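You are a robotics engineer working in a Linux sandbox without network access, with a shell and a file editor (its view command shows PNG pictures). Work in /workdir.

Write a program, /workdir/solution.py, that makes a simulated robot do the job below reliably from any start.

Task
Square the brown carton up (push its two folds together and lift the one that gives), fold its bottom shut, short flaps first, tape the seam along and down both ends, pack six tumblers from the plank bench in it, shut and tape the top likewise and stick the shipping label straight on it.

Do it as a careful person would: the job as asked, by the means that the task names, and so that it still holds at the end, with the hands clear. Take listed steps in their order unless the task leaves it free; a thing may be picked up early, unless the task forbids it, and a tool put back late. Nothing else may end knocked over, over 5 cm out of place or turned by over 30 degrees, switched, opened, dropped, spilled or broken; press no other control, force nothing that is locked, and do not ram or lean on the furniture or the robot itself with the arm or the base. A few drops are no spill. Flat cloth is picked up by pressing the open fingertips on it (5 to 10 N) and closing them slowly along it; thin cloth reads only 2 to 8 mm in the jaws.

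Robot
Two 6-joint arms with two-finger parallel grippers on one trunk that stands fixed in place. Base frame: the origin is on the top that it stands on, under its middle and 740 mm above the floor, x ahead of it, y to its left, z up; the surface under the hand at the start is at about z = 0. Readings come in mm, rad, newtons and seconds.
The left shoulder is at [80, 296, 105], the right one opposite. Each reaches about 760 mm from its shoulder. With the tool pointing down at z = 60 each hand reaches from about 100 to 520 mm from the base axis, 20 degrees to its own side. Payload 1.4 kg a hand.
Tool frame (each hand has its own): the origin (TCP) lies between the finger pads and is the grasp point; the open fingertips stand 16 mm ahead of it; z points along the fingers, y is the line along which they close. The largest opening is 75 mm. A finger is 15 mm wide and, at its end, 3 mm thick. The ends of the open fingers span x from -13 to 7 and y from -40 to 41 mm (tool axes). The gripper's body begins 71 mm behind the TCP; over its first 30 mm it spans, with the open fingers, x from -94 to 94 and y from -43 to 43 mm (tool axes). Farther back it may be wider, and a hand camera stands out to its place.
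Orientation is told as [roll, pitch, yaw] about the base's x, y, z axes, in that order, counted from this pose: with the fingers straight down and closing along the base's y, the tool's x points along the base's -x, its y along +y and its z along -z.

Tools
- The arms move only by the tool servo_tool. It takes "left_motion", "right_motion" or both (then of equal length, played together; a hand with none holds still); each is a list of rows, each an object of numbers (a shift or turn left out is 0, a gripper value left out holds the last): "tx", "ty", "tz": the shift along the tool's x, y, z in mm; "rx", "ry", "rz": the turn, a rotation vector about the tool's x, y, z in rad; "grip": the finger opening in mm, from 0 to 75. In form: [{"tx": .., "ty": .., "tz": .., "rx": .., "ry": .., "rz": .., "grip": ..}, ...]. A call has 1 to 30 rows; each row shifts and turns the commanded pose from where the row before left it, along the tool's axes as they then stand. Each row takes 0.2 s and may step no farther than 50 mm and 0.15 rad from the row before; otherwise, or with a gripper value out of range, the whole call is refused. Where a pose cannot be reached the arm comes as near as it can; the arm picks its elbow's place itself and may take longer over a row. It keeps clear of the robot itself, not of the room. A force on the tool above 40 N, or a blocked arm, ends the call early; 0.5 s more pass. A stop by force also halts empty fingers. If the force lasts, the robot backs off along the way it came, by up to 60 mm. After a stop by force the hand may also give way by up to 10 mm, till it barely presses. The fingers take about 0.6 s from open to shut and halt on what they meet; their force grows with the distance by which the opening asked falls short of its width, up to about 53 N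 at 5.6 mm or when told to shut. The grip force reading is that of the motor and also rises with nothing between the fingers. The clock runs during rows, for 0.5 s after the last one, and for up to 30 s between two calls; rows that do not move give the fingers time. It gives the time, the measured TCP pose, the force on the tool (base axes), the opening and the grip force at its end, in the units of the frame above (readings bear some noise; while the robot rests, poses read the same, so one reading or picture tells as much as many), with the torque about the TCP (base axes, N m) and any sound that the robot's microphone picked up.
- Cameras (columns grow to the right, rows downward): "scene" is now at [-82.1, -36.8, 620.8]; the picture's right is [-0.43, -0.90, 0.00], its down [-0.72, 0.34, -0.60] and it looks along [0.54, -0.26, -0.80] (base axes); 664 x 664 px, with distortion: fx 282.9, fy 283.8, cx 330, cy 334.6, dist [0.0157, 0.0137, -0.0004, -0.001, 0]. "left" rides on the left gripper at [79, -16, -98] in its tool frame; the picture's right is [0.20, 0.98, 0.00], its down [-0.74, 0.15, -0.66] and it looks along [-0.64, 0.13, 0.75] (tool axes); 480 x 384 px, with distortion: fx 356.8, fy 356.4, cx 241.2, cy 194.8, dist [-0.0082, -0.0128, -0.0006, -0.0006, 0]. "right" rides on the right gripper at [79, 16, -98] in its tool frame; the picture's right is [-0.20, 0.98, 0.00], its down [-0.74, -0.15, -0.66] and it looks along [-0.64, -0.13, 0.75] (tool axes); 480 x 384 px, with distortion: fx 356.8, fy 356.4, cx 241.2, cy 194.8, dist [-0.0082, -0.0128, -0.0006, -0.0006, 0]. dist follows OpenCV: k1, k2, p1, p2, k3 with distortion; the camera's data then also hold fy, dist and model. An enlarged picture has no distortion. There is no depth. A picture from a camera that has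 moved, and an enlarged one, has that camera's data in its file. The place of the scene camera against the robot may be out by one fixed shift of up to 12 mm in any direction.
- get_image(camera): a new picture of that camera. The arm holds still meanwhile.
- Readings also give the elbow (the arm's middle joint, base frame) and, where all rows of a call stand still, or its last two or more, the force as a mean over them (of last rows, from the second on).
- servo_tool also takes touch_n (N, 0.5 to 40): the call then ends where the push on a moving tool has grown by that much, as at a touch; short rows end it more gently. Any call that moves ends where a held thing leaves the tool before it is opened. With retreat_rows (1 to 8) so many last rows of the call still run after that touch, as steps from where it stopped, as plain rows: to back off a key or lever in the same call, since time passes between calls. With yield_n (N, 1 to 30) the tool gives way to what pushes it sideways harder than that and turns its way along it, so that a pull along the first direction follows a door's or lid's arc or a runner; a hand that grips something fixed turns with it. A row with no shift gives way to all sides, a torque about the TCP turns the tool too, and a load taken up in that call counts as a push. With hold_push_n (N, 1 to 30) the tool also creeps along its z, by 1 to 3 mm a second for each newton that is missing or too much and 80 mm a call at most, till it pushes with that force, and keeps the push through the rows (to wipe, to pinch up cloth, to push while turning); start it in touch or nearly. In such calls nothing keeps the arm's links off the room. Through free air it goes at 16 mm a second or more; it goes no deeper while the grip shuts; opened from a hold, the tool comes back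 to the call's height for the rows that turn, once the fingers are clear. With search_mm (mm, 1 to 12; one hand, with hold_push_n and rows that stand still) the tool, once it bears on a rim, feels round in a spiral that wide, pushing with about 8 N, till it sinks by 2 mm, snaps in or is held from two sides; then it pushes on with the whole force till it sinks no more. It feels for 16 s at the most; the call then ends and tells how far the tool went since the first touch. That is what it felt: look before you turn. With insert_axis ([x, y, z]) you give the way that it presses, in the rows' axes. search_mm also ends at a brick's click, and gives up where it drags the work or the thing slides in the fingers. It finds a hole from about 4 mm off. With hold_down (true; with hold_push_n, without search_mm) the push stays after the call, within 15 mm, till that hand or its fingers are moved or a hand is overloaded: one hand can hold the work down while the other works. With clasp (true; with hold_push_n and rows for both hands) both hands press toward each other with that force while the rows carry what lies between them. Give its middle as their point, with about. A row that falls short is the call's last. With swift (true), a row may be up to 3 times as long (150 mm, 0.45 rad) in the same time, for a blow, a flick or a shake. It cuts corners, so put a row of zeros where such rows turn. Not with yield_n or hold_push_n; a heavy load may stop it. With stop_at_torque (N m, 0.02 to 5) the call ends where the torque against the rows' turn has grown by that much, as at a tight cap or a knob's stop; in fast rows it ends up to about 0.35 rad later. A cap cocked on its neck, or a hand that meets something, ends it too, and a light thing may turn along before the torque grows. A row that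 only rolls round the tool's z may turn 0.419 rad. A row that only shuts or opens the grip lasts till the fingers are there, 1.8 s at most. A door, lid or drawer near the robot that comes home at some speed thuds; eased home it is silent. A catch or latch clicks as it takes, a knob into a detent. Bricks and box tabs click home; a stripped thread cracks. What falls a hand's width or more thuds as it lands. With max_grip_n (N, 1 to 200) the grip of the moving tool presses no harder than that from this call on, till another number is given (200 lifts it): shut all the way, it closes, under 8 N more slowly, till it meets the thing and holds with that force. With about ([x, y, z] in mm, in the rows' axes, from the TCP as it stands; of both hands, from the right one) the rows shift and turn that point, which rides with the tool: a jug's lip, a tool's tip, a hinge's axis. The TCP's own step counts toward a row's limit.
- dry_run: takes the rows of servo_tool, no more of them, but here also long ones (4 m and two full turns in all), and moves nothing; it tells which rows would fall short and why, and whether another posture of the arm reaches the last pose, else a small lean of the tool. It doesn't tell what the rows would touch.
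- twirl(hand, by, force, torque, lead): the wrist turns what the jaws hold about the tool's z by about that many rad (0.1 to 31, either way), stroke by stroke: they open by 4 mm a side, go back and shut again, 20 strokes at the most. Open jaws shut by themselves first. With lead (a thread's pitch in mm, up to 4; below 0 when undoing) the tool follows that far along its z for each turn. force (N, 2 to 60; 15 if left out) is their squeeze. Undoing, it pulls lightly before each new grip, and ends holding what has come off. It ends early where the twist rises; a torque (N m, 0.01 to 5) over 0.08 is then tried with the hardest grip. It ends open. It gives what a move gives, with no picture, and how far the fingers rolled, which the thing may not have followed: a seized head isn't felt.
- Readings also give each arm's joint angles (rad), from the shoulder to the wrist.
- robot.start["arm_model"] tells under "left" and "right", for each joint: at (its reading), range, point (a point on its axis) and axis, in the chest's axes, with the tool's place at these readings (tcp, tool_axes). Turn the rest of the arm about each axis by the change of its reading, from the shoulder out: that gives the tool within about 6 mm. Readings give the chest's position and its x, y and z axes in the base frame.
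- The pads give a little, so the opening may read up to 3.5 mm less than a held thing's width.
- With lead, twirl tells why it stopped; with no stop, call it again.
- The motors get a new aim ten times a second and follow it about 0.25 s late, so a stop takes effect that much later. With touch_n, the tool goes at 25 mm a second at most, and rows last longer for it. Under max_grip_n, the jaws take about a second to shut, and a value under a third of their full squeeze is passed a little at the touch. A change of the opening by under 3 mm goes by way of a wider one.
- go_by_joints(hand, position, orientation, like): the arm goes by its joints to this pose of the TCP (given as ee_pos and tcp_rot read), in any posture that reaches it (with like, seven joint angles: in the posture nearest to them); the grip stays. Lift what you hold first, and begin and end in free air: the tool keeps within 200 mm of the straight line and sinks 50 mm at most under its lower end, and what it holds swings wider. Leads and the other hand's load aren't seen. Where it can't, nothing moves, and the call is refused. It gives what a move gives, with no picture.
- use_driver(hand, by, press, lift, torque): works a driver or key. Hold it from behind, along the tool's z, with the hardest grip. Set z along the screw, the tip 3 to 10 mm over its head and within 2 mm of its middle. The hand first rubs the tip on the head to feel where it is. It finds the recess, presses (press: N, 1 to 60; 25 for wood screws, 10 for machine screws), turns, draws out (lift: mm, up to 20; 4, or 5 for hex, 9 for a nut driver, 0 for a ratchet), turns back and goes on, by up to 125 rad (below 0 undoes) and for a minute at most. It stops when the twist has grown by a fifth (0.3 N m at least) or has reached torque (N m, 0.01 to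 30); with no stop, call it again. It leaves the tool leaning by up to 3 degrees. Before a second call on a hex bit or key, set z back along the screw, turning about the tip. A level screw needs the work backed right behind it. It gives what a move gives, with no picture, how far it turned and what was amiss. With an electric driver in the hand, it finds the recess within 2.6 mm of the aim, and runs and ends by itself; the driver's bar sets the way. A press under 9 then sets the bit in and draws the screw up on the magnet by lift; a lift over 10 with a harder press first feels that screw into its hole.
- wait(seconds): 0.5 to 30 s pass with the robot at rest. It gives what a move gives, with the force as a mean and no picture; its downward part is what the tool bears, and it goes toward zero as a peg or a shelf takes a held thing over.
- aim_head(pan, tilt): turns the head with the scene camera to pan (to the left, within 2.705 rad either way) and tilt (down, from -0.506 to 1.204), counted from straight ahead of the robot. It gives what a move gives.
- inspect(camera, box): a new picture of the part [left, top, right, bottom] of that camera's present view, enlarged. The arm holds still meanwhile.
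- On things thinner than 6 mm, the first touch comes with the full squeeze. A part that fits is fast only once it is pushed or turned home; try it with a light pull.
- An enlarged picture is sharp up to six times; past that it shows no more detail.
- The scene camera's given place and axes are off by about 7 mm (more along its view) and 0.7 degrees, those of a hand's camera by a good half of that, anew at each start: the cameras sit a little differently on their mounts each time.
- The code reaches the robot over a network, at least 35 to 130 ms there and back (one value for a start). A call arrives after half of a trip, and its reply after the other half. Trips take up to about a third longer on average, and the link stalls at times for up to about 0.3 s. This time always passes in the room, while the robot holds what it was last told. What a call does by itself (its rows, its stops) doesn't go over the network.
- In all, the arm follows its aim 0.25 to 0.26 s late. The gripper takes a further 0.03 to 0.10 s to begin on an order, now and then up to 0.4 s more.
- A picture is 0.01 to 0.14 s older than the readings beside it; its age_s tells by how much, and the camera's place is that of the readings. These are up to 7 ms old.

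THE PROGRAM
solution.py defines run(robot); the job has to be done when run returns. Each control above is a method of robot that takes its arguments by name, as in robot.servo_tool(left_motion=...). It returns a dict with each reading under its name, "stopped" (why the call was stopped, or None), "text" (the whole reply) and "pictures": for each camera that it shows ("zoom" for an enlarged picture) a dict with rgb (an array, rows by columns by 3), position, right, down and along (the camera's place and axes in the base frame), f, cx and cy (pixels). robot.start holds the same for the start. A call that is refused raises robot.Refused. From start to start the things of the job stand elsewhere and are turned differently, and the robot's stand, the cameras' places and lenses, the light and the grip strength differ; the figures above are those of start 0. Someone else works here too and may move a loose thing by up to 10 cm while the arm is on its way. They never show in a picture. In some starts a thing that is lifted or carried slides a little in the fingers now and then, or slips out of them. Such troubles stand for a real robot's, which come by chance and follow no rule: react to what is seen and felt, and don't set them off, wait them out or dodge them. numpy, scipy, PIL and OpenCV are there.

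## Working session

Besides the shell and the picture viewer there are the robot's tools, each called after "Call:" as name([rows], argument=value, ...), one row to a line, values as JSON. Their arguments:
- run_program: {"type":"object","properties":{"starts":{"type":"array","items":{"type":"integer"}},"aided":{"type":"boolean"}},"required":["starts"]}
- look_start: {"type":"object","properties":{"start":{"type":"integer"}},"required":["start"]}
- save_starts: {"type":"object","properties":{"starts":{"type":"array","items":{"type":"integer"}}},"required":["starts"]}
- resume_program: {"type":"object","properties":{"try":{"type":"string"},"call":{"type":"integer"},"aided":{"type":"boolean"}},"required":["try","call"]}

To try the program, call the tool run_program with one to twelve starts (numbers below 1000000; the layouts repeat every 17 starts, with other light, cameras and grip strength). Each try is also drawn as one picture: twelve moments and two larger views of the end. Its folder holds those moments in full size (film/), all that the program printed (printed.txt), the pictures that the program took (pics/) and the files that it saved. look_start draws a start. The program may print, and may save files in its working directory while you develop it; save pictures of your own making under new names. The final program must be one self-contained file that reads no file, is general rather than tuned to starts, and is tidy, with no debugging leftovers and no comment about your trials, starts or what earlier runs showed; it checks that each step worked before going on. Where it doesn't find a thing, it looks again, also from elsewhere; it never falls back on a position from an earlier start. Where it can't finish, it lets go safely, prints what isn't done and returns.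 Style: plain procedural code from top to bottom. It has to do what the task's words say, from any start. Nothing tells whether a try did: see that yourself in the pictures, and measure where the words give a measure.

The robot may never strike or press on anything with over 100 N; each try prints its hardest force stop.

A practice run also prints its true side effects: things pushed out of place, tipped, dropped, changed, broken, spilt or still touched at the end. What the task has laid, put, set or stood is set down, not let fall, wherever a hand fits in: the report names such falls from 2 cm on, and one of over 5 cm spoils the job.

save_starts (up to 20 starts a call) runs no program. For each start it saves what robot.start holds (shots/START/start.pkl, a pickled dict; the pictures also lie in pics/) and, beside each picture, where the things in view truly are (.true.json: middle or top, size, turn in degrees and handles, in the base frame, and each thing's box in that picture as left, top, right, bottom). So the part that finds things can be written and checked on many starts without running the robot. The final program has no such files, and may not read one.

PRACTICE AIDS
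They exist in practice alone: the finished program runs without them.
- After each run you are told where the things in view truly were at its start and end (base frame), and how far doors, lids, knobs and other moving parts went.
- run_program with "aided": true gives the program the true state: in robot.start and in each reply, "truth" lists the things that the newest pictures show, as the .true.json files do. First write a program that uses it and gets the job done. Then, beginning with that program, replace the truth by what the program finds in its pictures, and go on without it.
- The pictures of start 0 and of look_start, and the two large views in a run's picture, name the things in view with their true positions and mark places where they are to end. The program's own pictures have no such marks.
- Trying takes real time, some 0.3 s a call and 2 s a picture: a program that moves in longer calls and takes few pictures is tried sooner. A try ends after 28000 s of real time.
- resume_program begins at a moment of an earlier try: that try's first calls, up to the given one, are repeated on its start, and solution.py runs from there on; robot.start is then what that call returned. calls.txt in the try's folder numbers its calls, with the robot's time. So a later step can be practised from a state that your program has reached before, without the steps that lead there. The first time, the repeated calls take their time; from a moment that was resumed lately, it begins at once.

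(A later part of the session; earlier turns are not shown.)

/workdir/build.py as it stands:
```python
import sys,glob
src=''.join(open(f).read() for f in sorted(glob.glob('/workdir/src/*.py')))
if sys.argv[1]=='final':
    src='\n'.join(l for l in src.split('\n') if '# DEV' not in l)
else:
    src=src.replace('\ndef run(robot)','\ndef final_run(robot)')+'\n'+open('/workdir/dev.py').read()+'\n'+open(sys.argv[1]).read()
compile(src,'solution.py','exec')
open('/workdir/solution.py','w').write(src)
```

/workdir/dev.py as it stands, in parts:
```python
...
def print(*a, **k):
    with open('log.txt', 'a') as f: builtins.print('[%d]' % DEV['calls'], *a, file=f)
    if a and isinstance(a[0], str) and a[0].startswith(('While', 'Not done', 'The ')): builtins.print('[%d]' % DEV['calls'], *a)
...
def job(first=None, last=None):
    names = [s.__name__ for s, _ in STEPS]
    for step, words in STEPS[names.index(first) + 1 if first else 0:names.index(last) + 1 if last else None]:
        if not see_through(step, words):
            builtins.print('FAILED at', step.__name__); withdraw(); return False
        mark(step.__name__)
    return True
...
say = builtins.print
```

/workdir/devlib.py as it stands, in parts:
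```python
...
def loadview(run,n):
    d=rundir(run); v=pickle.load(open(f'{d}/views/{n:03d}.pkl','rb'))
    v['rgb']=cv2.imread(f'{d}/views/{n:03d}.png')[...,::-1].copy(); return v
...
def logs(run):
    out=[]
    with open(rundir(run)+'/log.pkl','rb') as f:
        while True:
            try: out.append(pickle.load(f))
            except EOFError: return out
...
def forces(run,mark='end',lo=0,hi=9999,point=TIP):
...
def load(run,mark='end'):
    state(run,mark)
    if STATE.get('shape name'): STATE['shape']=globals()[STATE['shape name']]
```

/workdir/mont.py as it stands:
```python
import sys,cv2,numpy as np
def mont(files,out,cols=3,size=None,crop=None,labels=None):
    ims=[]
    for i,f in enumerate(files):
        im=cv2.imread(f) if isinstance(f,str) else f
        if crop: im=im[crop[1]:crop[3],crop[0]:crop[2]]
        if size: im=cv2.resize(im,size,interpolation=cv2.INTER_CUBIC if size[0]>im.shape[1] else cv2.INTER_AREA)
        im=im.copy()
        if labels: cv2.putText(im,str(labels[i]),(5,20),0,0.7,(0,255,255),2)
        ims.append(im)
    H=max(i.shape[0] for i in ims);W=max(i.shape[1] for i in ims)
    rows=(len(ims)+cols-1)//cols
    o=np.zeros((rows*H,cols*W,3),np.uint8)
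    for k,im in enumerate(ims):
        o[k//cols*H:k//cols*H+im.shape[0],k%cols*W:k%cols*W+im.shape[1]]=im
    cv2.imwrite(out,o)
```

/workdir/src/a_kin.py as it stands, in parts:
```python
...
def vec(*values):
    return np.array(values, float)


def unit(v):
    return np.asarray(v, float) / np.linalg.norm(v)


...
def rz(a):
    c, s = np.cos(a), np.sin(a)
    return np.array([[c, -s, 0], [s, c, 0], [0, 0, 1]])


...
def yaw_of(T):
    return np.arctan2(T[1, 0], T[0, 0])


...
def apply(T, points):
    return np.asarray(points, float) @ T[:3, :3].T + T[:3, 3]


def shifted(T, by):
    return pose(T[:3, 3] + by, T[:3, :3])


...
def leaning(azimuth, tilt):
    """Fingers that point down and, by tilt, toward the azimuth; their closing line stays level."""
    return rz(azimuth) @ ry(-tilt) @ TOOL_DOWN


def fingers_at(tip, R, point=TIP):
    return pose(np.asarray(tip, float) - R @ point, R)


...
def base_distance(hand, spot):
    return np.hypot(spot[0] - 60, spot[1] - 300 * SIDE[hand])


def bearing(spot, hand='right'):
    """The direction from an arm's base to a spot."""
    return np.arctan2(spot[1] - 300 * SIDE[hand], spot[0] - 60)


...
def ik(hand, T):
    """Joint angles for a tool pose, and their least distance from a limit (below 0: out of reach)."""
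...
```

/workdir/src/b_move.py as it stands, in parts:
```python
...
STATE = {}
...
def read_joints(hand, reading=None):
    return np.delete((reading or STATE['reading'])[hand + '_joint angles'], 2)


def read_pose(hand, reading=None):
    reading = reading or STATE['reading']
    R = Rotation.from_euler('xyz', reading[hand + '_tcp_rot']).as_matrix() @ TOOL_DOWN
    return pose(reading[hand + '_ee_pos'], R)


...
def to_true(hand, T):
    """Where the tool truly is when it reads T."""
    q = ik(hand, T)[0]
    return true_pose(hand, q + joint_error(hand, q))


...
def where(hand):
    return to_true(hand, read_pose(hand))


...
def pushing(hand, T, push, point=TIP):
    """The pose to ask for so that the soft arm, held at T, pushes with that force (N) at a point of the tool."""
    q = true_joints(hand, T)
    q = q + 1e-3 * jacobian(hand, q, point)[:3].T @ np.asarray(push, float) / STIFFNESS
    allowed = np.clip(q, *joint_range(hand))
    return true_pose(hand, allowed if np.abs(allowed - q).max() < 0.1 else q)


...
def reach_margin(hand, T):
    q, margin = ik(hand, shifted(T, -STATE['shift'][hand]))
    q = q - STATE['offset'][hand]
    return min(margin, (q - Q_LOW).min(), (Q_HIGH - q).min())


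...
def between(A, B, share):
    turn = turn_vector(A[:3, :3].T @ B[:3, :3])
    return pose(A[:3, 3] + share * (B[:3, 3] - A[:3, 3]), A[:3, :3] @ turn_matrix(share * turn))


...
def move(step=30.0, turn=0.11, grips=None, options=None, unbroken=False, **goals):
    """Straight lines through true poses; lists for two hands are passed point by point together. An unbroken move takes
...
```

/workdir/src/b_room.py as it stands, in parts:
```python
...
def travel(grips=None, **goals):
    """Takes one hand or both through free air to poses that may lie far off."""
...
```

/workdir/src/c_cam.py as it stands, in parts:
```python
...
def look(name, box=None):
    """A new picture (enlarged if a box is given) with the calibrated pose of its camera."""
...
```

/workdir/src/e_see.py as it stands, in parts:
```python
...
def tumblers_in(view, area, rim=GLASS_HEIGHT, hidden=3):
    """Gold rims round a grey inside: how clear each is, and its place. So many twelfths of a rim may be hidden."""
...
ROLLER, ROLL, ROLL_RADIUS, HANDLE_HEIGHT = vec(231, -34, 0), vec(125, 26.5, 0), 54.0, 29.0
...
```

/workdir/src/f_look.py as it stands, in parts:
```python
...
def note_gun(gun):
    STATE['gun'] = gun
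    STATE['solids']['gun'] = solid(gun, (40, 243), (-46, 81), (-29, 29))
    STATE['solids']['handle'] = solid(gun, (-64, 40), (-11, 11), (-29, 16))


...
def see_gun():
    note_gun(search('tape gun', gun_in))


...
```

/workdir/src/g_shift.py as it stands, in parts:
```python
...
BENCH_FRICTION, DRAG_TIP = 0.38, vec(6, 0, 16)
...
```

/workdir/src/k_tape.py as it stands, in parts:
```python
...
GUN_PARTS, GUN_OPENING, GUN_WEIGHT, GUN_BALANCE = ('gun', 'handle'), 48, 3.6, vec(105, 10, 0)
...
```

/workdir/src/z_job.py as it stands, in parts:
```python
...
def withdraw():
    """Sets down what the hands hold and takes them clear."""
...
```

```bash
cd /workdir; awk -F'[][]' '$2>=60 && $2<=245' runs/100_start128/log.txt | cut -c1-200; cat src/j_flaps.py
```

```text
[68] tumblers [[341.0, -130.0], [368.0, 267.0], [206.0, 302.0], [197.0, 161.0], [276.0, 169.0], [187.0, 83.0]] []
[68] berth 14 [90. 70.]
[68] route 21.993 7
[68] relocate left 0 [360. 340.]
[71] take left [368. 267.] [-0.4 -2.3  0. ] -0.84
[78] relocate right 0 [ 360. -200.]
[82] take right [ 341. -130.] [-1.7  2.4  0. ] -0.86
[86]    STOP ['stopped in row 2 (right hand): the held thing left the tool; the commanded pose is now the measured one']
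[86] While making room: a move ended early: stopped in row 2 (right hand): the held thing left the tool; the commanded pose is now the measured one
[86]  ['make_room', 'clear_tumblers', '<genexpr>', 'relocate', 'put_tumbler', 'travel', 'play']
[86] MARK trouble1 clock 110.4 real 191 cpu 16
[88]        C=([134,-79,2.0],-91,0) Ft=0 I=([94,-78,74.0],-91,None) K=178 Kt=0 L=2 Lt=0
[99] fallen [284. 169.  21.] 40.0 1.24 1.22
[99] fallen [208. 161.  21.] 55.0 1.06 1.24
[99] fallen [200.  79.  21.] 55.0 1.01 1.22
[100] fallen [208.  87.  21.] 105.0 1.02 1.2
[100] fallen [208. 161.  21.] 55.0 1.07 1.23
[100] fallen [ 66. 211.  21.] 0.0 0.74 0.42
[101] fallen [212. 307.  21.] 55.0 1.12 1.26
[101] fallen [368. 351.  21.] 45.0 0.98 1.28
[101] fallen [232. 331.  21.] -125.0 0.72 0.75
[101] fallen [408. 373.  21.] -155.0 0.72 0.4
[102] fallen [210. 307.  21.] 50.0 1.06 1.29
[104] fallen [334. -73.  21.] 100.0 0.95 0.65
[105] fallen [406. 381.  21.] -140.0 0.81 0.46
[107] fallen [ 514. -265.   21.] -35.0 0.87 0.68
[109] fallen [ 170. -433.   21.] -130.0 0.62 0.61
[110] fallen [ 502. -333.   21.] -20.0 1.15 0.77
[110] fallen [ 664. -449.   21.] -15.0 0.67 0.59
[110] fallen [ 534. -347.   21.] 145.0 0.81 0.72
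[110] tumblers [[206.0, 302.0], [197.0, 161.0], [276.0, 169.0], [187.0, 83.0], [359.0, 344.0], [282.0, -23.0]] []
[110] berth 14 [90. 70.]
[110] route 21.993 7
[110] relocate left 0 [280. 400.]
[113] take left [276. 169.] [ 1.  -2.1  0. ] -0.84
[120] relocate left 0 [200. 440.]
[123] take left [206. 302.] [ 2.2 -5.   0. ] -0.85
[124] take left [206. 302.] [ 2.2 -5.   0. ] -0.85
[131] relocate right 0.3 [ 360. -200.]
[135] take right [197. 161.] [984.5 -34.6  36.7] -0.7
[136] take right [197. 161.] [984.4 -34.8  37. ] -0.7
[136] While making room: a tumbler is not where it was
[136]  ['make_room', 'clear_tumblers', '<genexpr>', 'relocate', 'take_tumbler', 'confirm_tumbler']
[136] MARK trouble2 clock 166.1 real 287 cpu 27
[138]        C=([134,-79,2.0],-91,0) Fb=0 Ft=0 I=([94,-78,74.0],-91,None) Kt=0 L=2 Lb=0 Lt=0
[162] fallen [202.  81.  21.] 75.0 0.97 1.21
[162] fallen [268. 121.  21.] 55.0 0.97 1.14
[162] fallen [224.  91.  21.] -175.0 0.72 0.66
[163] fallen [202. 453.  21.] 55.0 1.11 1.29
[163] fallen [286. 413.  21.] 50.0 1.07 1.29
[163] fallen [366. 353.  21.] 25.0 1.02 1.25
[163] fallen [232. 491.  21.] -130.0 0.78 0.45
[164] fallen [208.  87.  21.] 105.0 1.0 1.18
[164] fallen [ 66. 211.  21.] 0.0 0.74 0.42
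[165] fallen [202. 453.  21.] 60.0 1.03 1.27
[165] fallen [188. 411.  21.] 80.0 0.7 0.77
[167] fallen [406. 381.  21.] -140.0 0.81 0.46
[168] fallen [332. -73.  21.] 100.0 0.97 0.66
[169] tumblers [[187.0, 83.0], [359.0, 344.0], [198.0, 445.0], [279.0, 405.0], [282.0, -23.0], [255.0, 125.0]] []
[169] berth 14 [90. 70.]
[169] route 21.993 7
[169] relocate right 0 [ 360. -200.]
[172] take right [255. 125.] [0.8 2.7 0. ] -0.86
[179] relocate right 0 [ 360. -300.]
[182] take right [187.  83.] [ 1.  -0.6  0. ] -0.85
[189] pull free left [281.78 -23.09   0.  ] [ -0. -40.   0.]
[192] take left [282. -23.] [-8.4 -6.4 -0.7] -0.71
[193] take left [282. -23.] [-7.9 -6.9 -0.7] -0.71
[199] relocate right 0 [ 420. -380.]
[203] take right [274. -70.] [17.7 31.1  0. ] -0.86
[204] take right [274. -70.] [18.  31.5  0. ] -0.86
[204] While making room: a tumbler is not where it was
[204]  ['make_room', 'clear_tumblers', '<genexpr>', 'relocate', 'take_tumbler', 'confirm_tumbler']
[204] MARK trouble3 clock 253.0 real 425 cpu 37
[206]        C=([134,-79,2.0],-91,0) Ft=0 I=([94,-78,74.0],-91,None) K=178 Kt=0 L=2 Lb=0 Lt=0
[227] tumblers [[363.0, -202.0], [361.0, -304.0], [198.0, 445.0], [359.0, 344.0], [279.0, 406.0], [282.0, -23.0]] []
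[227] berth 14 [90. 70.]
[227] route 21.993 7
[227] pull free left [281.81 -23.17   0.  ] [ -0. -40.   0.]
[229] take left [282. -23.] [-7.2 -7.4 -0.6] -0.72
[230] take left [282. -23.] [-7.2 -7.3 -0.6] -0.72
[236] relocate right 0.3 [ 420. -380.]
[240] take right [275. -70.] [ 8.1 22.2  2.1] -0.7
[241] take right [275. -70.] [ 7.9 21.7  2. ] -0.7
[241] While making room: a tumbler is not where it was
[241]  ['make_room', 'clear_tumblers', '<genexpr>', 'relocate', 'take_tumbler', 'confirm_tumbler']
[241] MARK trouble4 clock 286.8 real 487 cpu 44
[243]        C=([134,-79,2.0],-91,0) Ft=0 I=([94,-78,74.0],-91,None) K=178 Kt=0 L=2 Lb=0 Lt=0


# ---------------------------------------------------------------- flaps

def fold_flap_pair(frame, half, hinge, leans, yaw, opening, furthest):
    """Both hands at once fold the two upper flaps that stand half from the middle along the frame's y, and hold them
    for a while. The fingers' lean from upright goes from the first value to the second as the flaps come level."""
    def at(hand, angle, push=0.0, off=0.0):
        inward, a = -SIDE[hand] * Y, np.radians(angle)
        along, normal = np.cos(a) * Z + np.sin(a) * inward, np.cos(a) * inward - np.sin(a) * Z
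        R = leaning((yaw - np.pi / 2) * SIDE[hand], np.radians(np.interp(angle, (0, 90), leans)))
        tip = hinge * Z - half * inward + 53 * along - (2 + off) * normal
        return pushing(hand, frame @ fingers_at(tip, R), push * frame[:3, :3] @ normal)

    def go(*stations):
        move(step=10, **{h: [at(h, *station) for station in stations] for h in SIDE})
        print('   fold', stations[-1], *(tip_in(frame, h).round() for h in SIDE))  # DEV

    travel({h: opening for h in SIDE}, **{h: raised(h, at(h, 0, 0, 25), 40) for h in SIDE})
    confirm_carton()
    go((0, 0, 20), (0, 0, 5), (15, 1.5), (30, 3), (45, 4))
    go(*((angle, 4) for angle in np.linspace(60, furthest, 6)), (furthest, 7))
    pause(4)
    go(*((angle,) for angle in np.linspace(furthest - 15, furthest - 75, 5)))
    move(**{h: raised(h, shifted(aim(h), 35 * SIDE[h] * frame[:3, 1]), 40) for h in SIDE})
    park('left', 'right')


def at_top_end(hand, carton, inward, z):
    """The fingertips at the hand's own end of the upright carton, measured from that short flap's hinge."""
    if hand == 'left':
        return carton @ fingers_at((102 - inward, 33, 91 + z), leaning(-np.pi / 2, 0.35))
    return carton @ fingers_at((inward - 102, 12, 91 + z), leaning(1.05, 0.9) @ rz(-1.0))


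def crease_top_short_flaps(hands):
    """Each of these hands in turn folds its flap down onto the tumblers, while the other backs the carton's far end."""
    carton = STATE['carton']
    travel({h: 0 for h in SIDE}, **{h: raised(h, at_top_end(h, carton, -22, 46), 50) for h in SIDE})
    confirm_carton()
    move(step=15, **{h: at_top_end(h, carton, -22, 46) for h in SIDE})
    for hand in hands:
        stop, inward = OTHER[hand], -SIDE[hand] * carton[:3, 0]
        move(step=15, **{stop: at_top_end(stop, carton, -20, -12)})
        steer(stop, at_top_end(stop, carton, -3, -12), -1.5 * inward)
        lead = 0 * Z
        for depth, z in ((12, 48), (24, 48), (42, 40)):
            lead = steer(hand, at_top_end(hand, carton, depth, z), 4 * inward, lead)
            carton = carton @ pose((tip_in(carton, stop)[0] - 106 * SIDE[stop], 0, 0))
        steer(hand, at_top_end(hand, carton, 48, 15), inward - 3 * Z)
        bear_down(hand, at_top_end(hand, carton, 42, -14), 6)
        move(step=15, **{stop: [at_top_end(stop, carton, -20, -12), at_top_end(stop, carton, -22, 46)]})
        pause(6)
        snap()  # DEV
        move(step=15, **{hand: [at_top_end(hand, carton, 40, 46), at_top_end(hand, carton, -22, 46)]})
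    return carton


def hold_top_short_flaps():
    """Leaves one open finger of the left hand on each short flap."""
    carton = STATE['carton']

    def holder(x, z):
        return at_top_end('left', carton, 102 - x, z)

    travel({h: 0 for h in SIDE}, **{h: at_top_end(h, carton, -22, 46) for h in SIDE})
    move(grips={'left': 75}, left=holder(20, 55), right=at_top_end('right', carton, 38, 46))
    steer('right', at_top_end('right', carton, 38, -8), -3 * Z, within=3, rounds=3)
    lead = steer('left', holder(15, 8), -2 * Z, within=3)
    snap()  # DEV
    lead = steer('left', holder(0, -3), -2 * Z, lead, within=2, rounds=4)
    move(step=15, right=[at_top_end('right', carton, 34, 15), at_top_end('right', carton, -22, 46)])
    lead = steer('left', holder(0, -4), -4 * Z, lead, within=2.5)
    move(left=shifted(pushing('left', holder(0, -4), -4 * Z - 2.5 * carton[:3, 1]), lead))
    snap()  # DEV


def long_flap_poses(hand, carton, other):
    """Poses for the closed fingers on a long flap: beside it, along its fold, and off it again."""
    spots = ((-25, 90), (-25, 60), (-10, 60), (18, 56), (38, 46), (43, 20), (42, 2), (35, 40), (10, 75))
    side = SIDE[hand]
    turns = (rz(yaw * side) @ leaning(-side * np.pi / 2, lean) @ rz(-side * roll)
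             for lean in (1.05, 0.85, 1.2) for yaw in (0.4, 0, 0.7) for roll in (1.5, 1.0, 0))
    margin, poses = roomiest(hand, ([carton @ fingers_at((0, side * (72 - inward), 95 + z), R) for inward, z in spots[:5]]
                                    for R in turns), ignore=['carton'], other=other)
    print('long flap', hand, margin)  # DEV
    return [fingers_at(apply(carton, (0, side * (72 - inward), 95 + z)), poses[0][:3, :3]) for inward, z in spots]


def fold_top_long_flaps(holding):
    """The right long flap goes first and takes the short ones over, if the left hand is holding them."""
    carton, poses = STATE['carton'], {}
    for hand in ('right', 'left'):
        inward = -SIDE[hand] * carton[:3, 1]
        way = poses[hand] = long_flap_poses(hand, carton, arm_at(OTHER[hand]))
        travel({hand: 0}, **{hand: way[0]})
        move(step=15, **{hand: way[1:3]})
        lead = steer(hand, way[3], 4.5 * inward - 2 * Z)
        snap()  # DEV
        steer(hand, way[4], 3 * inward - 3 * Z, lead)
        snap()  # DEV
        if hand == 'right' and holding:
            move(step=15, left=[shifted(where('left'), 25 * Z), raised('left', shifted(where('left'), 12 * inward), 125)])
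            snap()  # DEV
        steer(hand, way[5], inward - 4 * Z)
        bear_down(hand, way[6], 10)
        snap()  # DEV
    pause(6)
    move(step=15, **{h: poses[h][7:] for h in SIDE})
    snap()  # DEV
```

```bash
cd /workdir; grep -h -A2 "edge_drag" runs/09[2-9]*/log.txt runs/100_start12*/log.txt | grep -v "^--" | cut -c1-90 | paste - - - | head -24; grep -n "def fallen_in" -B32 -A48 src/e_see.py; python3 - <<'EOF'
from devlib import *
r='100_start128'
ims=[cv2.resize(loadview(r,n)['rgb'][...,::-1],(650,650)) for n in (104,168)]
ims.append(cv2.resize(loadview(r,203)['rgb'][...,::-1],(700,650)))
cv2.imwrite('v/a.png',np.hstack(ims))
EOF
```

```text
[209] drag gun edge_drag [-26.  -5.  26.] [-103.   80.    0.] [ 515. -711.] 33.0	[212]    slid -10.0 [-2.  2. -1.]	[216] gun [ 513.38 -709.65] 26.9 0.79 [ 586. -653.] []
[548] drag gun edge_drag [-26. -20.  26.] [ 99. -71.   0.] [ 609. -782.] 34.0	[551]    slid -10.0 [-5. -1. -3.]	[555] gun [ 692.77 -709.05] -154.6 0.19 [ 619. -764.] []
[556] drag gun edge_drag [-26.  15.  26.] [ 24. -13.   0.] [ 640. -798.] 48.0	[559]    slid -10.0 [-4.  1. -4.]	[563] gun [ 642.23 -799.2 ] 50.3 0.57 [ 686. -718.] []
[224] drag gun edge_drag [-26.   5.  26.] [-85.  99.   0.] [ 469. -653.] 44.0	[227]    slid -10.0 [-2.  2. -1.]	[231] gun [ 484.3  -660.15] 47.3 0.94 [ 532. -582.] []
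[233] drag gun edge_drag [-26.  -0.  26.] [-102.   81.    0.] [ 530. -742.] 47.0	[236]    slid -9.0 [-1. -1. -1.]	[240] gun [ 538.84 -749.74] 46.3 0.68 [ 588. -672.] []
[580] drag gun edge_drag [-26. -20.  26.] [106. -75.   0.] [ 567. -776.] 47.0	[583]    slid -5.0 [-2. -5. -2.]	[587] gun [ 607.57 -784.24] 69.7 0.72 [ 622. -694.] []
[587] drag gun edge_drag [-26.  10.  26.] [ 69. -41.   0.] [ 621. -814.] 48.0	[590]    slid -7.0 [-3. -3. -2.]	[594] gun [ 638.64 -824.71] 55.1 0.83 [ 675. -741.] []
[256] drag gun edge_drag [-26.   5.  26.] [-85.  99.   0.] [ 471. -650.] 44.0	[259]    slid -8.0 [ 0.  1. -3.]	[263] gun [ 476.65 -661.24] 39.6 0.87 [ 535. -590.] []
[251] drag gun edge_drag [-26.   5.  26.] [-85.  99.   0.] [ 471. -648.] 44.0	[254]    slid -9.0 [ 0.  1. -3.]	[258] gun [ 485.74 -659.75] 42.3 0.81 [ 540. -586.] []
[239] drag gun edge_drag [-26.   5.  26.] [-85.  99.   0.] [ 470. -649.] 44.0	[242]    slid -9.0 [ -1.   4. -11.]	[246] gun [ 485.54 -670.55] 38.5 0.79 [ 545. -600.] []
[590] drag gun edge_drag [-26.  15.  26.] [ 32. -22.   0.] [ 565. -746.] 53.0	[593]    slid -9.0 [ 1.  1. -1.]	[597] gun [ 586.77 -749.7 ] 63.5 0.47 [ 611. -661.] []
[209] drag gun edge_drag [-26.   5.  26.] [-85.  99.   0.] [ 472. -651.] 44.0	[212]    slid -9.0 [ 0.  2. -4.]	[216] gun [ 496.17 -678.09] 44.0 0.83 [ 548. -603.] []
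[565] drag gun edge_drag [-26.  15.  26.] [ 31. -23.   0.] [ 577. -751.] 58.0	[568]    slid -8.0 [-2. -7. -0.]	[572] gun [ 599.87 -753.46] 67.2 0.57 [ 618. -664.] []
[572] drag gun edge_drag [-36. -20.  26.] [-5. 10.  0.] [ 586. -744.] 63.0	[575]    slid -8.0 [-4. -6. -5.]	[579] gun [ 597.13 -750.68] 65.0 0.6 [ 619. -661.] []
[215] drag gun edge_drag [-26.   5.  26.] [-85.  99.   0.] [ 469. -650.] 44.0	[218]    slid -7.0 [ 1.  3. -1.]	[222] gun [ 487.21 -659.4 ] 49.3 1.0 [ 532. -579.] []
[236] drag gun edge_drag [-26.   5.  26.] [-85.  99.   0.] [ 473. -655.] 44.0	[239]    slid -10.0 [-2.  4. -5.]	[243] gun [ 476.16 -662.28] 42.1 0.89 [ 531. -589.] []
[227] drag gun edge_drag [-26.   5.  26.] [-85.  99.   0.] [ 472. -648.] 44.0	[230]    slid -10.0 [ 0.  2. -2.]	[234] gun [ 487.58 -654.22] 45.9 0.94 [ 537. -577.] []
[298] drag gun edge_drag [-26.   5.  26.] [-85.  99.   0.] [ 471. -655.] 45.0	[301]    slid -10.0 [-1.  2. -3.]	[305] gun [ 483.72 -664.08] 44.8 0.92 [ 535. -588.] []
[637] drag gun edge_drag [-31.  15.  26.] [ 67. -42.   0.] [ 550. -746.] 46.0	[640]    slid -10.0 [-6. -1. -3.]	[644] gun [ 587.26 -758.27] 60.9 0.64 [ 615. -671.] []
[208] drag gun edge_drag [-26.   5.  26.] [-85.  99.   0.] [ 467. -648.] 44.0	[211]    slid -10.0 [-1.  1. -3.]	[215] gun [ 481.75 -656.01] 46.9 0.91 [ 530. -578.] []
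[207] drag gun edge_drag [-26.   5.  26.] [-85.  99.   0.] [ 469. -651.] 44.0	[210]    slid -10.0 [-1.  3. -2.]	[214] gun [ 487.46 -663.03] 48.9 0.89 [ 533. -583.] []
[268] drag gun edge_drag [-26.  10.  26.] [-85.  99.   0.] [ 506. -616.] 45.0	[271]    slid -10.0 [ 1.  2. -4.]	[275] gun [ 527.84 -629.18] 52.4 0.98 [ 569. -547.] []
[279] drag gun edge_drag [-26.   5.  26.] [-85.  99.   0.] [ 472. -650.] 44.0	[282]    slid -8.0 [-2.  2. -2.]	[286] gun [ 491.98 -659.18] 49.5 0.98 [ 537. -579.] []
[217] drag gun edge_drag [-26.   0.  26.] [-102.   81.    0.] [ 538. -741.] 48.0	[220]    slid -8.0 [-1. -1. -1.]	[224] gun [ 542.78 -746.43] 45.6 0.79 [ 593. -670.] []
83-    found = []
84-    for at in peaks(score, 6, 35):
85-        if score[at] > 0.36:
86-            near = np.maximum(score - 0.8 * score[at], 0) * (np.linalg.norm(grid - grid[at], axis=2) < 5)
87-            found.append((score[at], np.tensordot(near, grid[..., :2], 2) / near.sum()))
88-    return found
89-
90-
91-def tumbler_outline(count):
92-    """Points on the edge of a tumbler's foot, then on its rim."""
93-    return np.vstack([ring_of(17.5, 0 * Z, count), ring_of(GLASS_RADIUS, GLASS_HEIGHT * Z, count)])
94-
95-
96-def tumbler_shapes(view, middle, span, turns, count=1):
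97-    """The best poses near a place for a tumbler that is turned in one of these ways, and how well each explains what is
98-    dark and what is gold in the picture."""
99-    (x, y), sight = middle[:2], unit(view['T'][:3, 3] - middle)
100-    grid, light, warmth, _, inside = seen_from_above(view, (x - span - 50, x + span + 50, y - span - 50, y + span + 50), 2.0, middle[2])
101-    dark = inside & ((warmth < 0.7) | (light < np.median(light) - 0.55))
102-    gold, around, scores = cv2.dilate(np.uint8(inside & (warmth > 1.35)), np.ones((2, 2))), patch(-64, 64, -64, 64, 3), []
103-    for R in turns:
104-        points = (tumbler_outline(24) - GLASS_HEIGHT / 2 * Z) @ R.T
105-        flat = points - np.outer(points[:, 2], sight / sight[2])
106-        sides = ConvexHull(flat[:, :2]).equations
107-        out = (around[:, :2] @ sides[:, :2].T + sides[:, 2]).max(1)
108-        rim = flat[24:][(points[24:] - points[24:].mean(0)) @ sight > 0] - 2 * (R[:, 2] - R[2, 2] * sight / sight[2])
109-        scores.append(mean_under(dark, around[out < -3], 2) - mean_under(dark, around[(out > 2) & (out < 8)], 2) + 0.5 * mean_under(gold, rim, 2))
110-    scores = np.array(scores)[:, 25:-25, 25:-25]
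111-    best = [(at, turns[scores.argmax(0)[at]]) for at in peaks(scores.max(0), count, 20)]
112-    return [(scores.max(0)[at], pose(grid[25:, 25:][at] - GLASS_HEIGHT / 2 * R[:, 2], R)) for at, R in best]
113-
114-
115:def fallen_in(view, spot, span):
116-    """The poses of the tumblers that lie on their sides near a spot: origin in the foot, z toward the rim."""
117-    turns, found = [rz(yaw) @ ry(1.48) for yaw in np.radians(np.arange(0, 360, 5))], []
118-    for score, frame in tumbler_shapes(view, vec(*spot[:2], 21), span, turns[::3], 1 + span // 30):
119-        if score > 0.75:
120-            score, frame = tumbler_shapes(view, apply(frame, GLASS_HEIGHT / 2 * Z), 12, turns)[0]
121-            standing = tumbler_shapes(view, vec(*apply(frame, GLASS_HEIGHT / 2 * Z)[:2], GLASS_HEIGHT / 2), 24, [np.eye(3)])[0][0]
122-            print('fallen', apply(frame, 29 * Z).round(), np.degrees(np.arctan2(frame[1, 2], frame[0, 2])).round(), round(score, 2), round(standing, 2))  # DEV
123-            found += [frame] * bool(score > max(1, standing + 0.05))
124-    return found
125-
126-
127-# ---------------------------------------------------------------- fitting edges
128-
129-def pieces_of(lines, length=20.0):
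130-    """Straight lines cut into short pieces: an array of their end points."""
131-    pieces = []
132-    for a, b in np.asarray(lines, float):
133-        cuts = np.linspace(a, b, 1 + max(1, round(np.linalg.norm(b - a) / length)))
134-        pieces += zip(cuts, cuts[1:])
135-    return np.array(pieces)
136-
137-
138-def loop(points):
139-    return list(zip(points, np.roll(points, -1, 0)))
140-
141-
142-def rectangle(x0, x1, y0, y1, z):
143-    return np.array([(x0, y0, z), (x1, y0, z), (x1, y1, z), (x0, y1, z)], float)
144-
145-
146-def card_colour(view):
147-    """Where the picture shows card, tape or wood, well away from the robot and whatever else is grey."""
148-    if 'card' not in view:
149-        light, warmth, _ = tones(view).transpose(2, 0, 1)
150-        grey = cv2.morphologyEx((warmth < 0.55).astype(np.uint8), cv2.MORPH_OPEN, np.ones((7, 7), np.uint8))
151-        view['card'] = 1 - cv2.dilate(grey, np.ones((9, 9), np.uint8))
152-    return view['card']
153-
154-
155-def edge_profiles(view, pieces, reach, blur, on_card):
156-    """For each piece, how much of an edge runs beside it at each half millimetre to either side (0 to 1), where the
157-    picture can tell, and the step in pixels across it."""
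158-    ends = project(view, pieces)
159-    along = ends[:, 1] - ends[:, 0]
160-    scale = 0.5 * view['K'][0, 0] / np.linalg.norm(pieces.mean(1) - view['T'][:3, 3], axis=1)
161-    across = along[:, ::-1] * [1, -1] * (scale / (np.linalg.norm(along, axis=1) + 1e-6))[:, None]
162-    offsets = np.arange(-2 * reach, 2 * reach + 1)
163-    uv = (ends[:, None, None, 0] + np.linspace(0.1, 0.9, 7)[:, None, None] * along[:, None, None]
```

View /workdir/v/a.png

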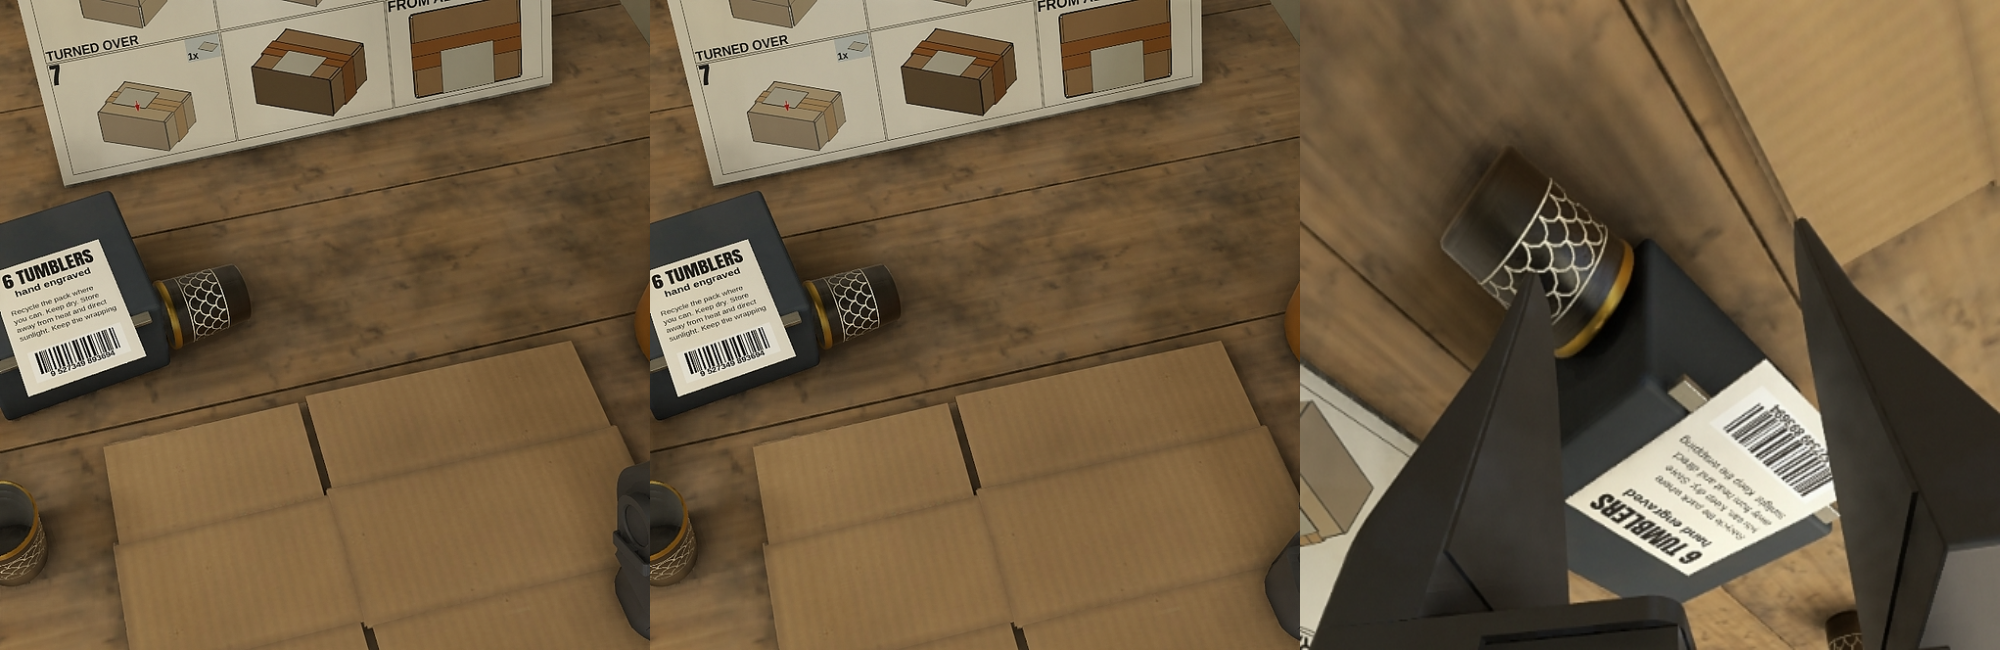

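```bash
cd /workdir; sed -n 1,8p src/e_see.py; sed -n 25,83p src/e_see.py; cat > t3.py <<'EOF'
from devlib import *
r='100_start128'; load(r,'trouble2')
for n in (99,104,168):
    v=loadview(r,n); print(n,[(round(s,2),p.round()) for s,p in tumblers_in(v,(176,424,-274,274))])
for n in (135,192,203):
    v=loadview(r,n); x,y={135:(197,161),192:(282,-23),203:(274,-70)}[n]; print(n,[(round(s,2),p.round()) for s,p in tumblers_in(v,(x-18,x+18,y-18,y+18),hidden=5)])
r='100_start131'
forces(r,'trouble1',195,198,vec(1.5,25,16)); forces(r,'trouble1',216,219,vec(1.5,25,16)); print(STATE['offset'],STATE['sag'],STATE['shift'])
r='092_start12'
forces(r,'end',210,213,vec(1.5,25,16));print(STATE['offset'],STATE['sag'],STATE['shift'])
EOF
python3 t3.py | sed 's/l tip.*| //'
```

```text
# ---------------------------------------------------------------- finding things

GLASS_RADIUS, GLASS_HEIGHT, CLEAR_RIM = 24.5, 58.0, 0.55
LABEL_HEIGHT, FLAT_TOP = 75.0, 11.0



def seen_from_above(view, area, cell, z):
    """A grid on a level plane over the area (x0, x1, y0, y1), the picture's three tones on it, and what it shows of it."""
    grid = level_grid(*area, cell, z)
    values, inside = sample(view, grid, tones(view))
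    return grid, *np.ascontiguousarray(values.transpose(2, 0, 1)), inside


def patch(x0, x1, y0, y1, cell=2.0):
    return level_grid(x0, x1, y0, y1, cell).reshape(-1, 3)


def disc(inner, outer, centre=(0, 0, 0)):
    points = patch(-outer, outer, -outer, outer, 1.0)
    radii = np.linalg.norm(points, axis=1)
    return points[(radii >= inner) & (radii <= outer)] + centre


def mean_under(image, points, cell, yaw=0.0):
    """For each place of a top view, the image's mean under these points when they are turned by yaw and laid there."""
    at = np.rint(-(points @ rz(yaw).T)[:, :2] / cell).astype(int)
    half = np.abs(at).max()
    kernel = np.zeros((2 * half + 1, 2 * half + 1), np.float32)
    np.add.at(kernel, (at[:, 0] + half, at[:, 1] + half), 1 / len(points))
    return cv2.filter2D(image.astype(np.float32), -1, kernel, borderType=cv2.BORDER_CONSTANT)


def peaks(score, count, apart_cells):
    score, found = score.copy(), []
    for _ in range(count):
        row, column = np.unravel_index(score.argmax(), score.shape)
        found.append((row, column))
        cv2.circle(score, (int(column), int(row)), int(apart_cells), -9, -1)
    return found


def match_shape(grid, parts, step, count):
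    """The likeliest poses of a flat shape, with their scores. Its parts are pairs of a top view and points on it."""
    cell, yaws = grid[0, 0, 0] - grid[1, 0, 0], np.radians(np.arange(-180, 180, step))
    scores = np.array([sum(mean_under(image, points, cell, yaw) for image, points in parts) for yaw in yaws])
    best, turn = scores.max(0), yaws[scores.argmax(0)]
    return [(best[at], pose(grid[at], rz(turn[at]))) for at in peaks(best, count, 40 / cell)]


def corners(frame, *spans):
    return apply(frame, list(itertools.product(*spans)))


def tumblers_in(view, area, rim=GLASS_HEIGHT, hidden=3):
    """Gold rims round a grey inside: how clear each is, and its place. So many twelfths of a rim may be hidden."""
    x0, x1, y0, y1 = area
    grid, light, warmth, _, inside = seen_from_above(view, (x0 - 30, x1 + 30, y0 - 30, y1 + 30), 1.0, rim)
    gold = np.where(inside, np.minimum(warmth, 1.3) + 0.5 * light, 0)
    ring, within = disc(22, 24), disc(15, 19)
    contrast = np.sort([mean_under(gold, ring[ring @ rz(a)[:, 0] > 22], 1) - mean_under(gold, within[
        within @ rz(a)[:, 0] > 0.96 * np.linalg.norm(within, axis=1)], 1) for a in np.arange(12) * np.pi / 6], axis=0)
    score = np.minimum(contrast[hidden:hidden + 4], 1).mean(0) * (mean_under((warmth < 0.85) & inside, disc(0, 18), 1) > 0.5)
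    score *= cv2.dilate(mean_under(cv2.dilate(np.uint8(inside & (warmth > 1.3)), np.ones((3, 3))), ring, 1), np.ones((7, 7))) > 0.08
    found = []
99 [(np.float32(0.91), array([197., 161.])), (np.float32(0.9), array([276., 169.])), (np.float32(0.9), array([187.,  83.])), (np.float32(0.48), array([206., 298.]))]
104 [(np.float32(0.36), array([282., -23.]))]
168 [(np.float32(0.37), array([282., -23.]))]
135 []
192 [(np.float32(0.63), array([273., -30.]))]
203 [(np.float32(0.56), array([292., -39.]))]
195 r tip [ 660. -673.   79.] F [ 0.2 -0.1 -0.2]
196 r tip [ 673. -686.   38.] F [ 0.5 -0.3 -2.2]
197 r tip [ 573. -606.   30.] F [-2.9  1.  -0.7]
198 r tip [ 557. -597.   83.] F [-3.   1.2  1.3]
216 r tip [ 594. -634.   85.] F [ 0.9 -0.4 -0. ]
217 r tip [ 604. -644.   41.] F [ 1.8 -0.8 -2.4]
218 r tip [ 506. -561.   32.] F [-1.8  0.8 -0.9]
219 r tip [ 490. -553.   85.] F [-2.9  1.5  1.2]
{'left': array([ 0.  , -0.02,  0.01, -0.03, -0.01,  0.06]), 'right': array([-0.  , -0.02,  0.01,  0.03, -0.01, -0.02])} [0. 0. 0. 0. 0. 0.] {'left': array([-4.24,  2.7 , -1.43]), 'right': array([ 7.79,  1.72, -5.04])}
210 r tip [ 662. -676.   81.] F [ 1.7 -0.5 -0.7]
211 r tip [ 676. -688.   41.] F [ 2.3 -0.8 -2.7]
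212 r tip [ 579. -609.   44.] F [ 1.  -0.5 -3.6]
213 r tip [ 559. -597.   86.] F [ 0.5  0.1 -0.4]
{'left': array([ 0.  , -0.02,  0.01, -0.02, -0.01,  0.05]), 'right': array([-0.  , -0.02,  0.  ,  0.04, -0.01, -0.02])} [0. 0. 0. 0. 0. 0.] {'left': array([-1.71,  1.73, -1.97]), 'right': array([11.02,  2.24, -7.28])}
```

```bash
cd /workdir; grep -n "BENCH_FRICTION\|DRAG_TIP" src/*.py | head -4; cat e_gun.py; awk -F'[][]' '$2>=186 && $2<=196' runs/100_start131/log.txt | cut -c1-150; python3 - <<'EOF'
from devlib import *
r='100_start131'
ims=[cv2.resize(loadview(r,n)['rgb'][...,::-1],(600,600)) for n in (194,215,250)]
cv2.imwrite('v/a.png',np.hstack(ims))
load(r,'trouble1')
for run,cs in ((r,(196,197,217,218)),('092_start12',(211,212))):
  load(run,'end')
  for c,cmd,rd in logs(run):
    if c in cs:
        T=to_true('right',read_pose('right',rd)); print(c,'tilt',np.arccos(-T[2,2]).round(2),'xz',T[2,0].round(2),read_joints('right',rd).round(2),ik('right',cmd['right'])[0].round(2))
EOF
```

```text
src/g_shift.py:5:BENCH_FRICTION, DRAG_TIP = 0.38, vec(6, 0, 16)
src/g_shift.py:37:            tilted = ((T @ fingers_at(spot, leaning(azimuth, tilt), DRAG_TIP) for tilt in np.arange(0, 1.11, 0.05))
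src/g_shift.py:50:    move(step=10, right=[raised('right', way[1], 12), pushing('right', way[1], -7 * Z, DRAG_TIP)])
src/g_shift.py:53:        start, end = apply(stretch[0], DRAG_TIP), apply(stretch[-1], DRAG_TIP)
def tt(): look('scene'); print('   truth', [(t['centre'],t.get('tilt')) for t in truth('tumbler')])
def experiment(robot):
    DEV['halt']=4
    job(None,'survey'); gather_tumblers()
    if base_distance('right',apply(STATE['gun'],ROLL))>600:
        job('survey','make_room'); fetch_carton()
        for k in range(2):
            see_through(draw_gun_near,'draw')
            see_through(return_gun,'back')
        return
    for k in range(4):
        opts=[(tumbler_grasp('left',s,0,n),n) for n,s in STATE['tumblers'].items()]
        (m,grasp),name=max(opts,key=lambda o:o[0][0])
        try:
            take_tumbler('left',name,grasp)
            sp=sorted(free_spots(name,[]),key=lambda s:-min(110,min(solid_distance(s+5*Z,b) for b in STATE['solids'].values()))+abs(base_distance('left',s)-330)/5)[0]
            out=np.arctan2(sp[1]-300,sp[0]-60)
            travel(left=pose(sp+100*Z,leaning(out+(0,1.0,-1.0,0.5,-0.5)[k],0.9) if k<3 else leaning(out,0.3)@rx(0.9*(-1)**k)))
            let_go('left',68); pause(1.5); STATE['missed']=True; note_tumbler(name,sp); park('left'); tt()
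        except Trouble as e: print('While',e); withdraw()
        see_through(gather_tumblers,'gather'); tt()
[186]    fold (45, 4) [ -1.  43. 202.] [  0. -42. 201.]
[187]    fold (90, 7) [  1.  19. 166.] [ -1. -21. 159.]
[189]    fold (np.float64(15.0),) [ -1.  58. 212.] [  0. -59. 212.]
[192]    carton [187. -38.] 10.7 [ 0.82  0.47  0.84 -2.5 ]
[192]        C=([176,31,117.0],-169,90) Fb=52 I=([190,-39,156.0],-169,None) K=92 Kb=52 L=88 Lb=91 Rb=91
[192] flap 2 53 0.99
[192] flap 3 56 0.95
[192] flaps [90, 90, 53, 56]
[192] MARK fold_bottom_long_flaps clock 331.3 real 472 cpu 28
[192] flap 2 53 0.99
[192] flap 3 56 0.95
[192] flaps [90, 90, 53, 56]
[194] gun [ 613.56 -788.78] 33.1 0.51 [ 679. -725.] []
[194] gun goal [ 343.56 -578.78] 33.063354459802824
[194] drag gun edge_drag [-26.  -5.  26.] [-103.   80.    0.] [ 512. -709.] 33.0
196 tilt 0.87 xz -0.0 [-0.65  1.11  0.8   0.3   1.51  1.53] [-0.65  1.14  0.79  0.34  1.52  1.53]
197 tilt 0.89 xz -0.0 [-0.65  0.61  1.78 -0.19  1.49  1.52] [-0.65  0.62  1.79 -0.14  1.5   1.51]
217 tilt 0.87 xz -0.0 [-0.67  0.74  1.48 -0.01  1.5   1.52] [-0.67  0.76  1.49  0.02  1.51  1.52]
218 tilt 0.88 xz -0.0 [-0.66  0.37  2.17 -0.33  1.48  1.5 ] [-0.67  0.38  2.18 -0.28  1.48  1.49]
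211 tilt 0.87 xz -0.01 [-0.65  1.12  0.76  0.33  1.52  1.52] [-0.65  1.15  0.76  0.36  1.52  1.52]
212 tilt 0.92 xz -0.0 [-0.66  0.6   1.78 -0.19  1.48  1.51] [-0.66  0.62  1.78 -0.13  1.5   1.5 ]
```

View /workdir/v/a.png

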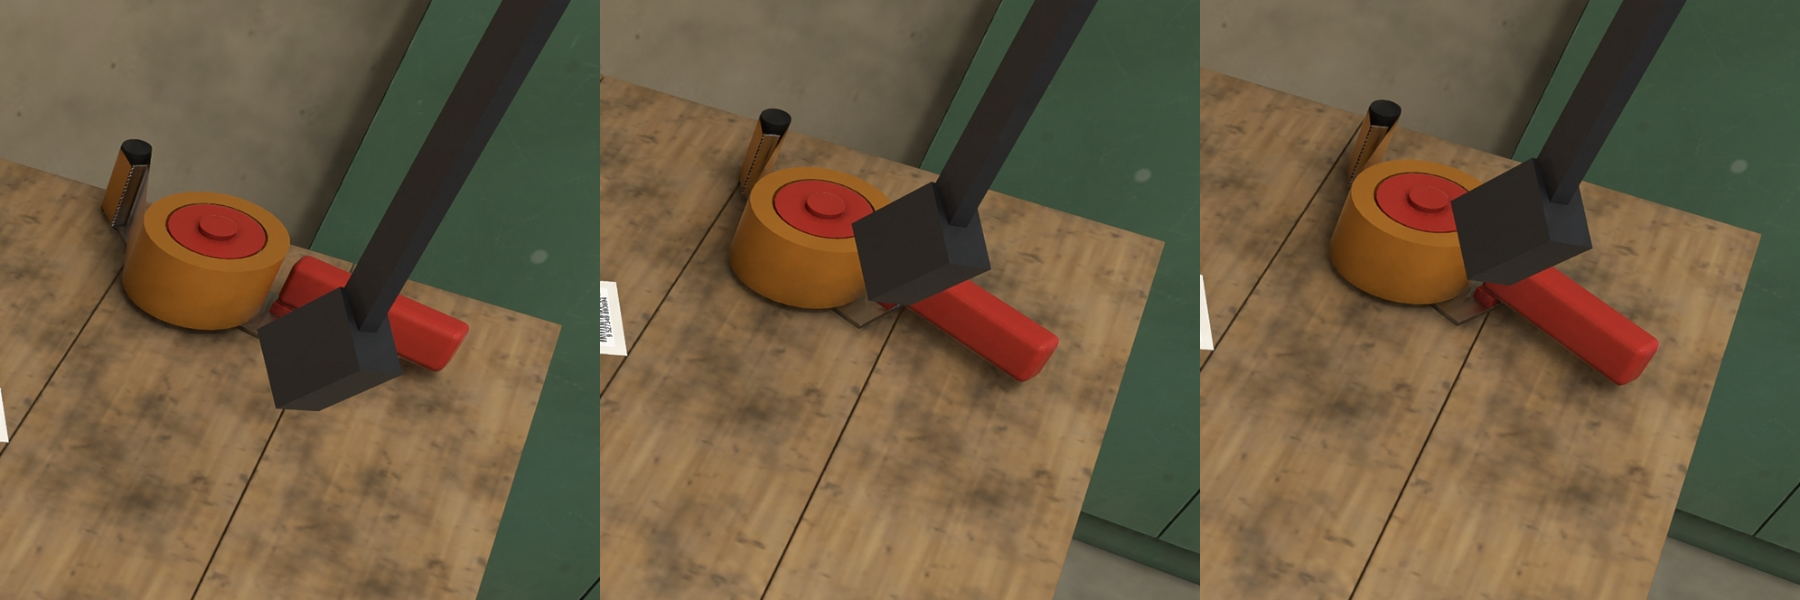

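```bash
cd /workdir; cat > e_gun.py <<'EOF'
def experiment(robot):
    job(None,'survey')
    home=STATE['gun']
    try: os.mkdir('/tmp/lock_a%d'%round(home[0,3])); half=0
    except OSError: half=1
    V=[(0.92,50,26,8,1,30),(1.05,44,32,8,1,30),(0.92,50,26,11,1,30),(0.92,50,26,8,0,30),(1.15,40,37,8,1,30),(0.92,50,26,8,1,12),(0.7,50,22,8,1,30),(0.55,55,16,8,1,30),(1.05,44,32,11,0.5,15),(0.8,60,20,8,1,30)]
    def go(tilt,opening,inside,force,ff,step,length):
        gun=STATE['gun']; c=apply(gun,ROLL); out=rz(bearing(c))
        spot=c+out@vec(-inside,-5 if length>0 else -18,26); point=vec(1.5,opening/2,16)
        spots=np.linspace(spot,spot-length*out[:,0],5)
        way=[next(T for T in (fingers_at(s,leaning(bearing(s),t)@rz(np.pi/2),point) for t in np.arange(tilt,1.4,0.02)) if reach_margin('right',T)>0.025) for s in spots]
        way=[shifted(way[0],out@(-22,0,25)),*way,shifted(way[-1],out@(-25,0,30))]
        travel({'right': opening}, right=way[0])
        move(step=10, right=[between(way[1], way[0], 0.3), pushing('right', way[1], -3 * Z, point)])
        raw=apply(where('right'), point)[2] - apply(way[1], point)[2]
        look('right')
        level = np.clip(raw, -10, 10) * Z
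        stretch = [shifted(T, level) for T in way[1:-1] + way[-2:-1]]
        pull = ff*BENCH_FRICTION * (force + GUN_WEIGHT) * unit(apply(stretch[-1], point) - apply(stretch[0], point))
        forces = [-force * Z] + [pull - force * Z] * len(stretch) + [-3 * Z]
        move(step=step, unbroken=True, right=[pushing('right', T, f, point) for T, f in zip([stretch[0], *stretch, stretch[-1]], forces)])
        end=(apply(where('right'), point) - apply(stretch[-1], point)).round(); look('right')
        move(step=15, right=[between(way[-2], way[-1], 0.25), way[-1]])
        note_gun(shifted(gun,-length*out[:,0])); see_gun()
        say((tilt,opening,inside,force,ff,step),'dist',round(base_distance('right',c)),'tilt',np.arccos(-way[1][2,2]).round(2),'want',round(length),'got',round((c-apply(STATE['gun'],ROLL))@out[:,0]),'raw',raw.round(),end,round(np.degrees(yaw_of(STATE['gun']))))
    for v in V[half::2]:
        try:
            go(*v,80)
            back=base_distance('right',apply(home,ROLL))-50-base_distance('right',apply(STATE['gun'],ROLL))
            if back>25: go(0.92,50,26,8,1,30,-back)
        except Trouble as e: say(v,e); withdraw(); see_gun()
EOF
rm -rf /tmp/lock_a*; python3 build.py e_gun.py
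```

```text
(no output)
```

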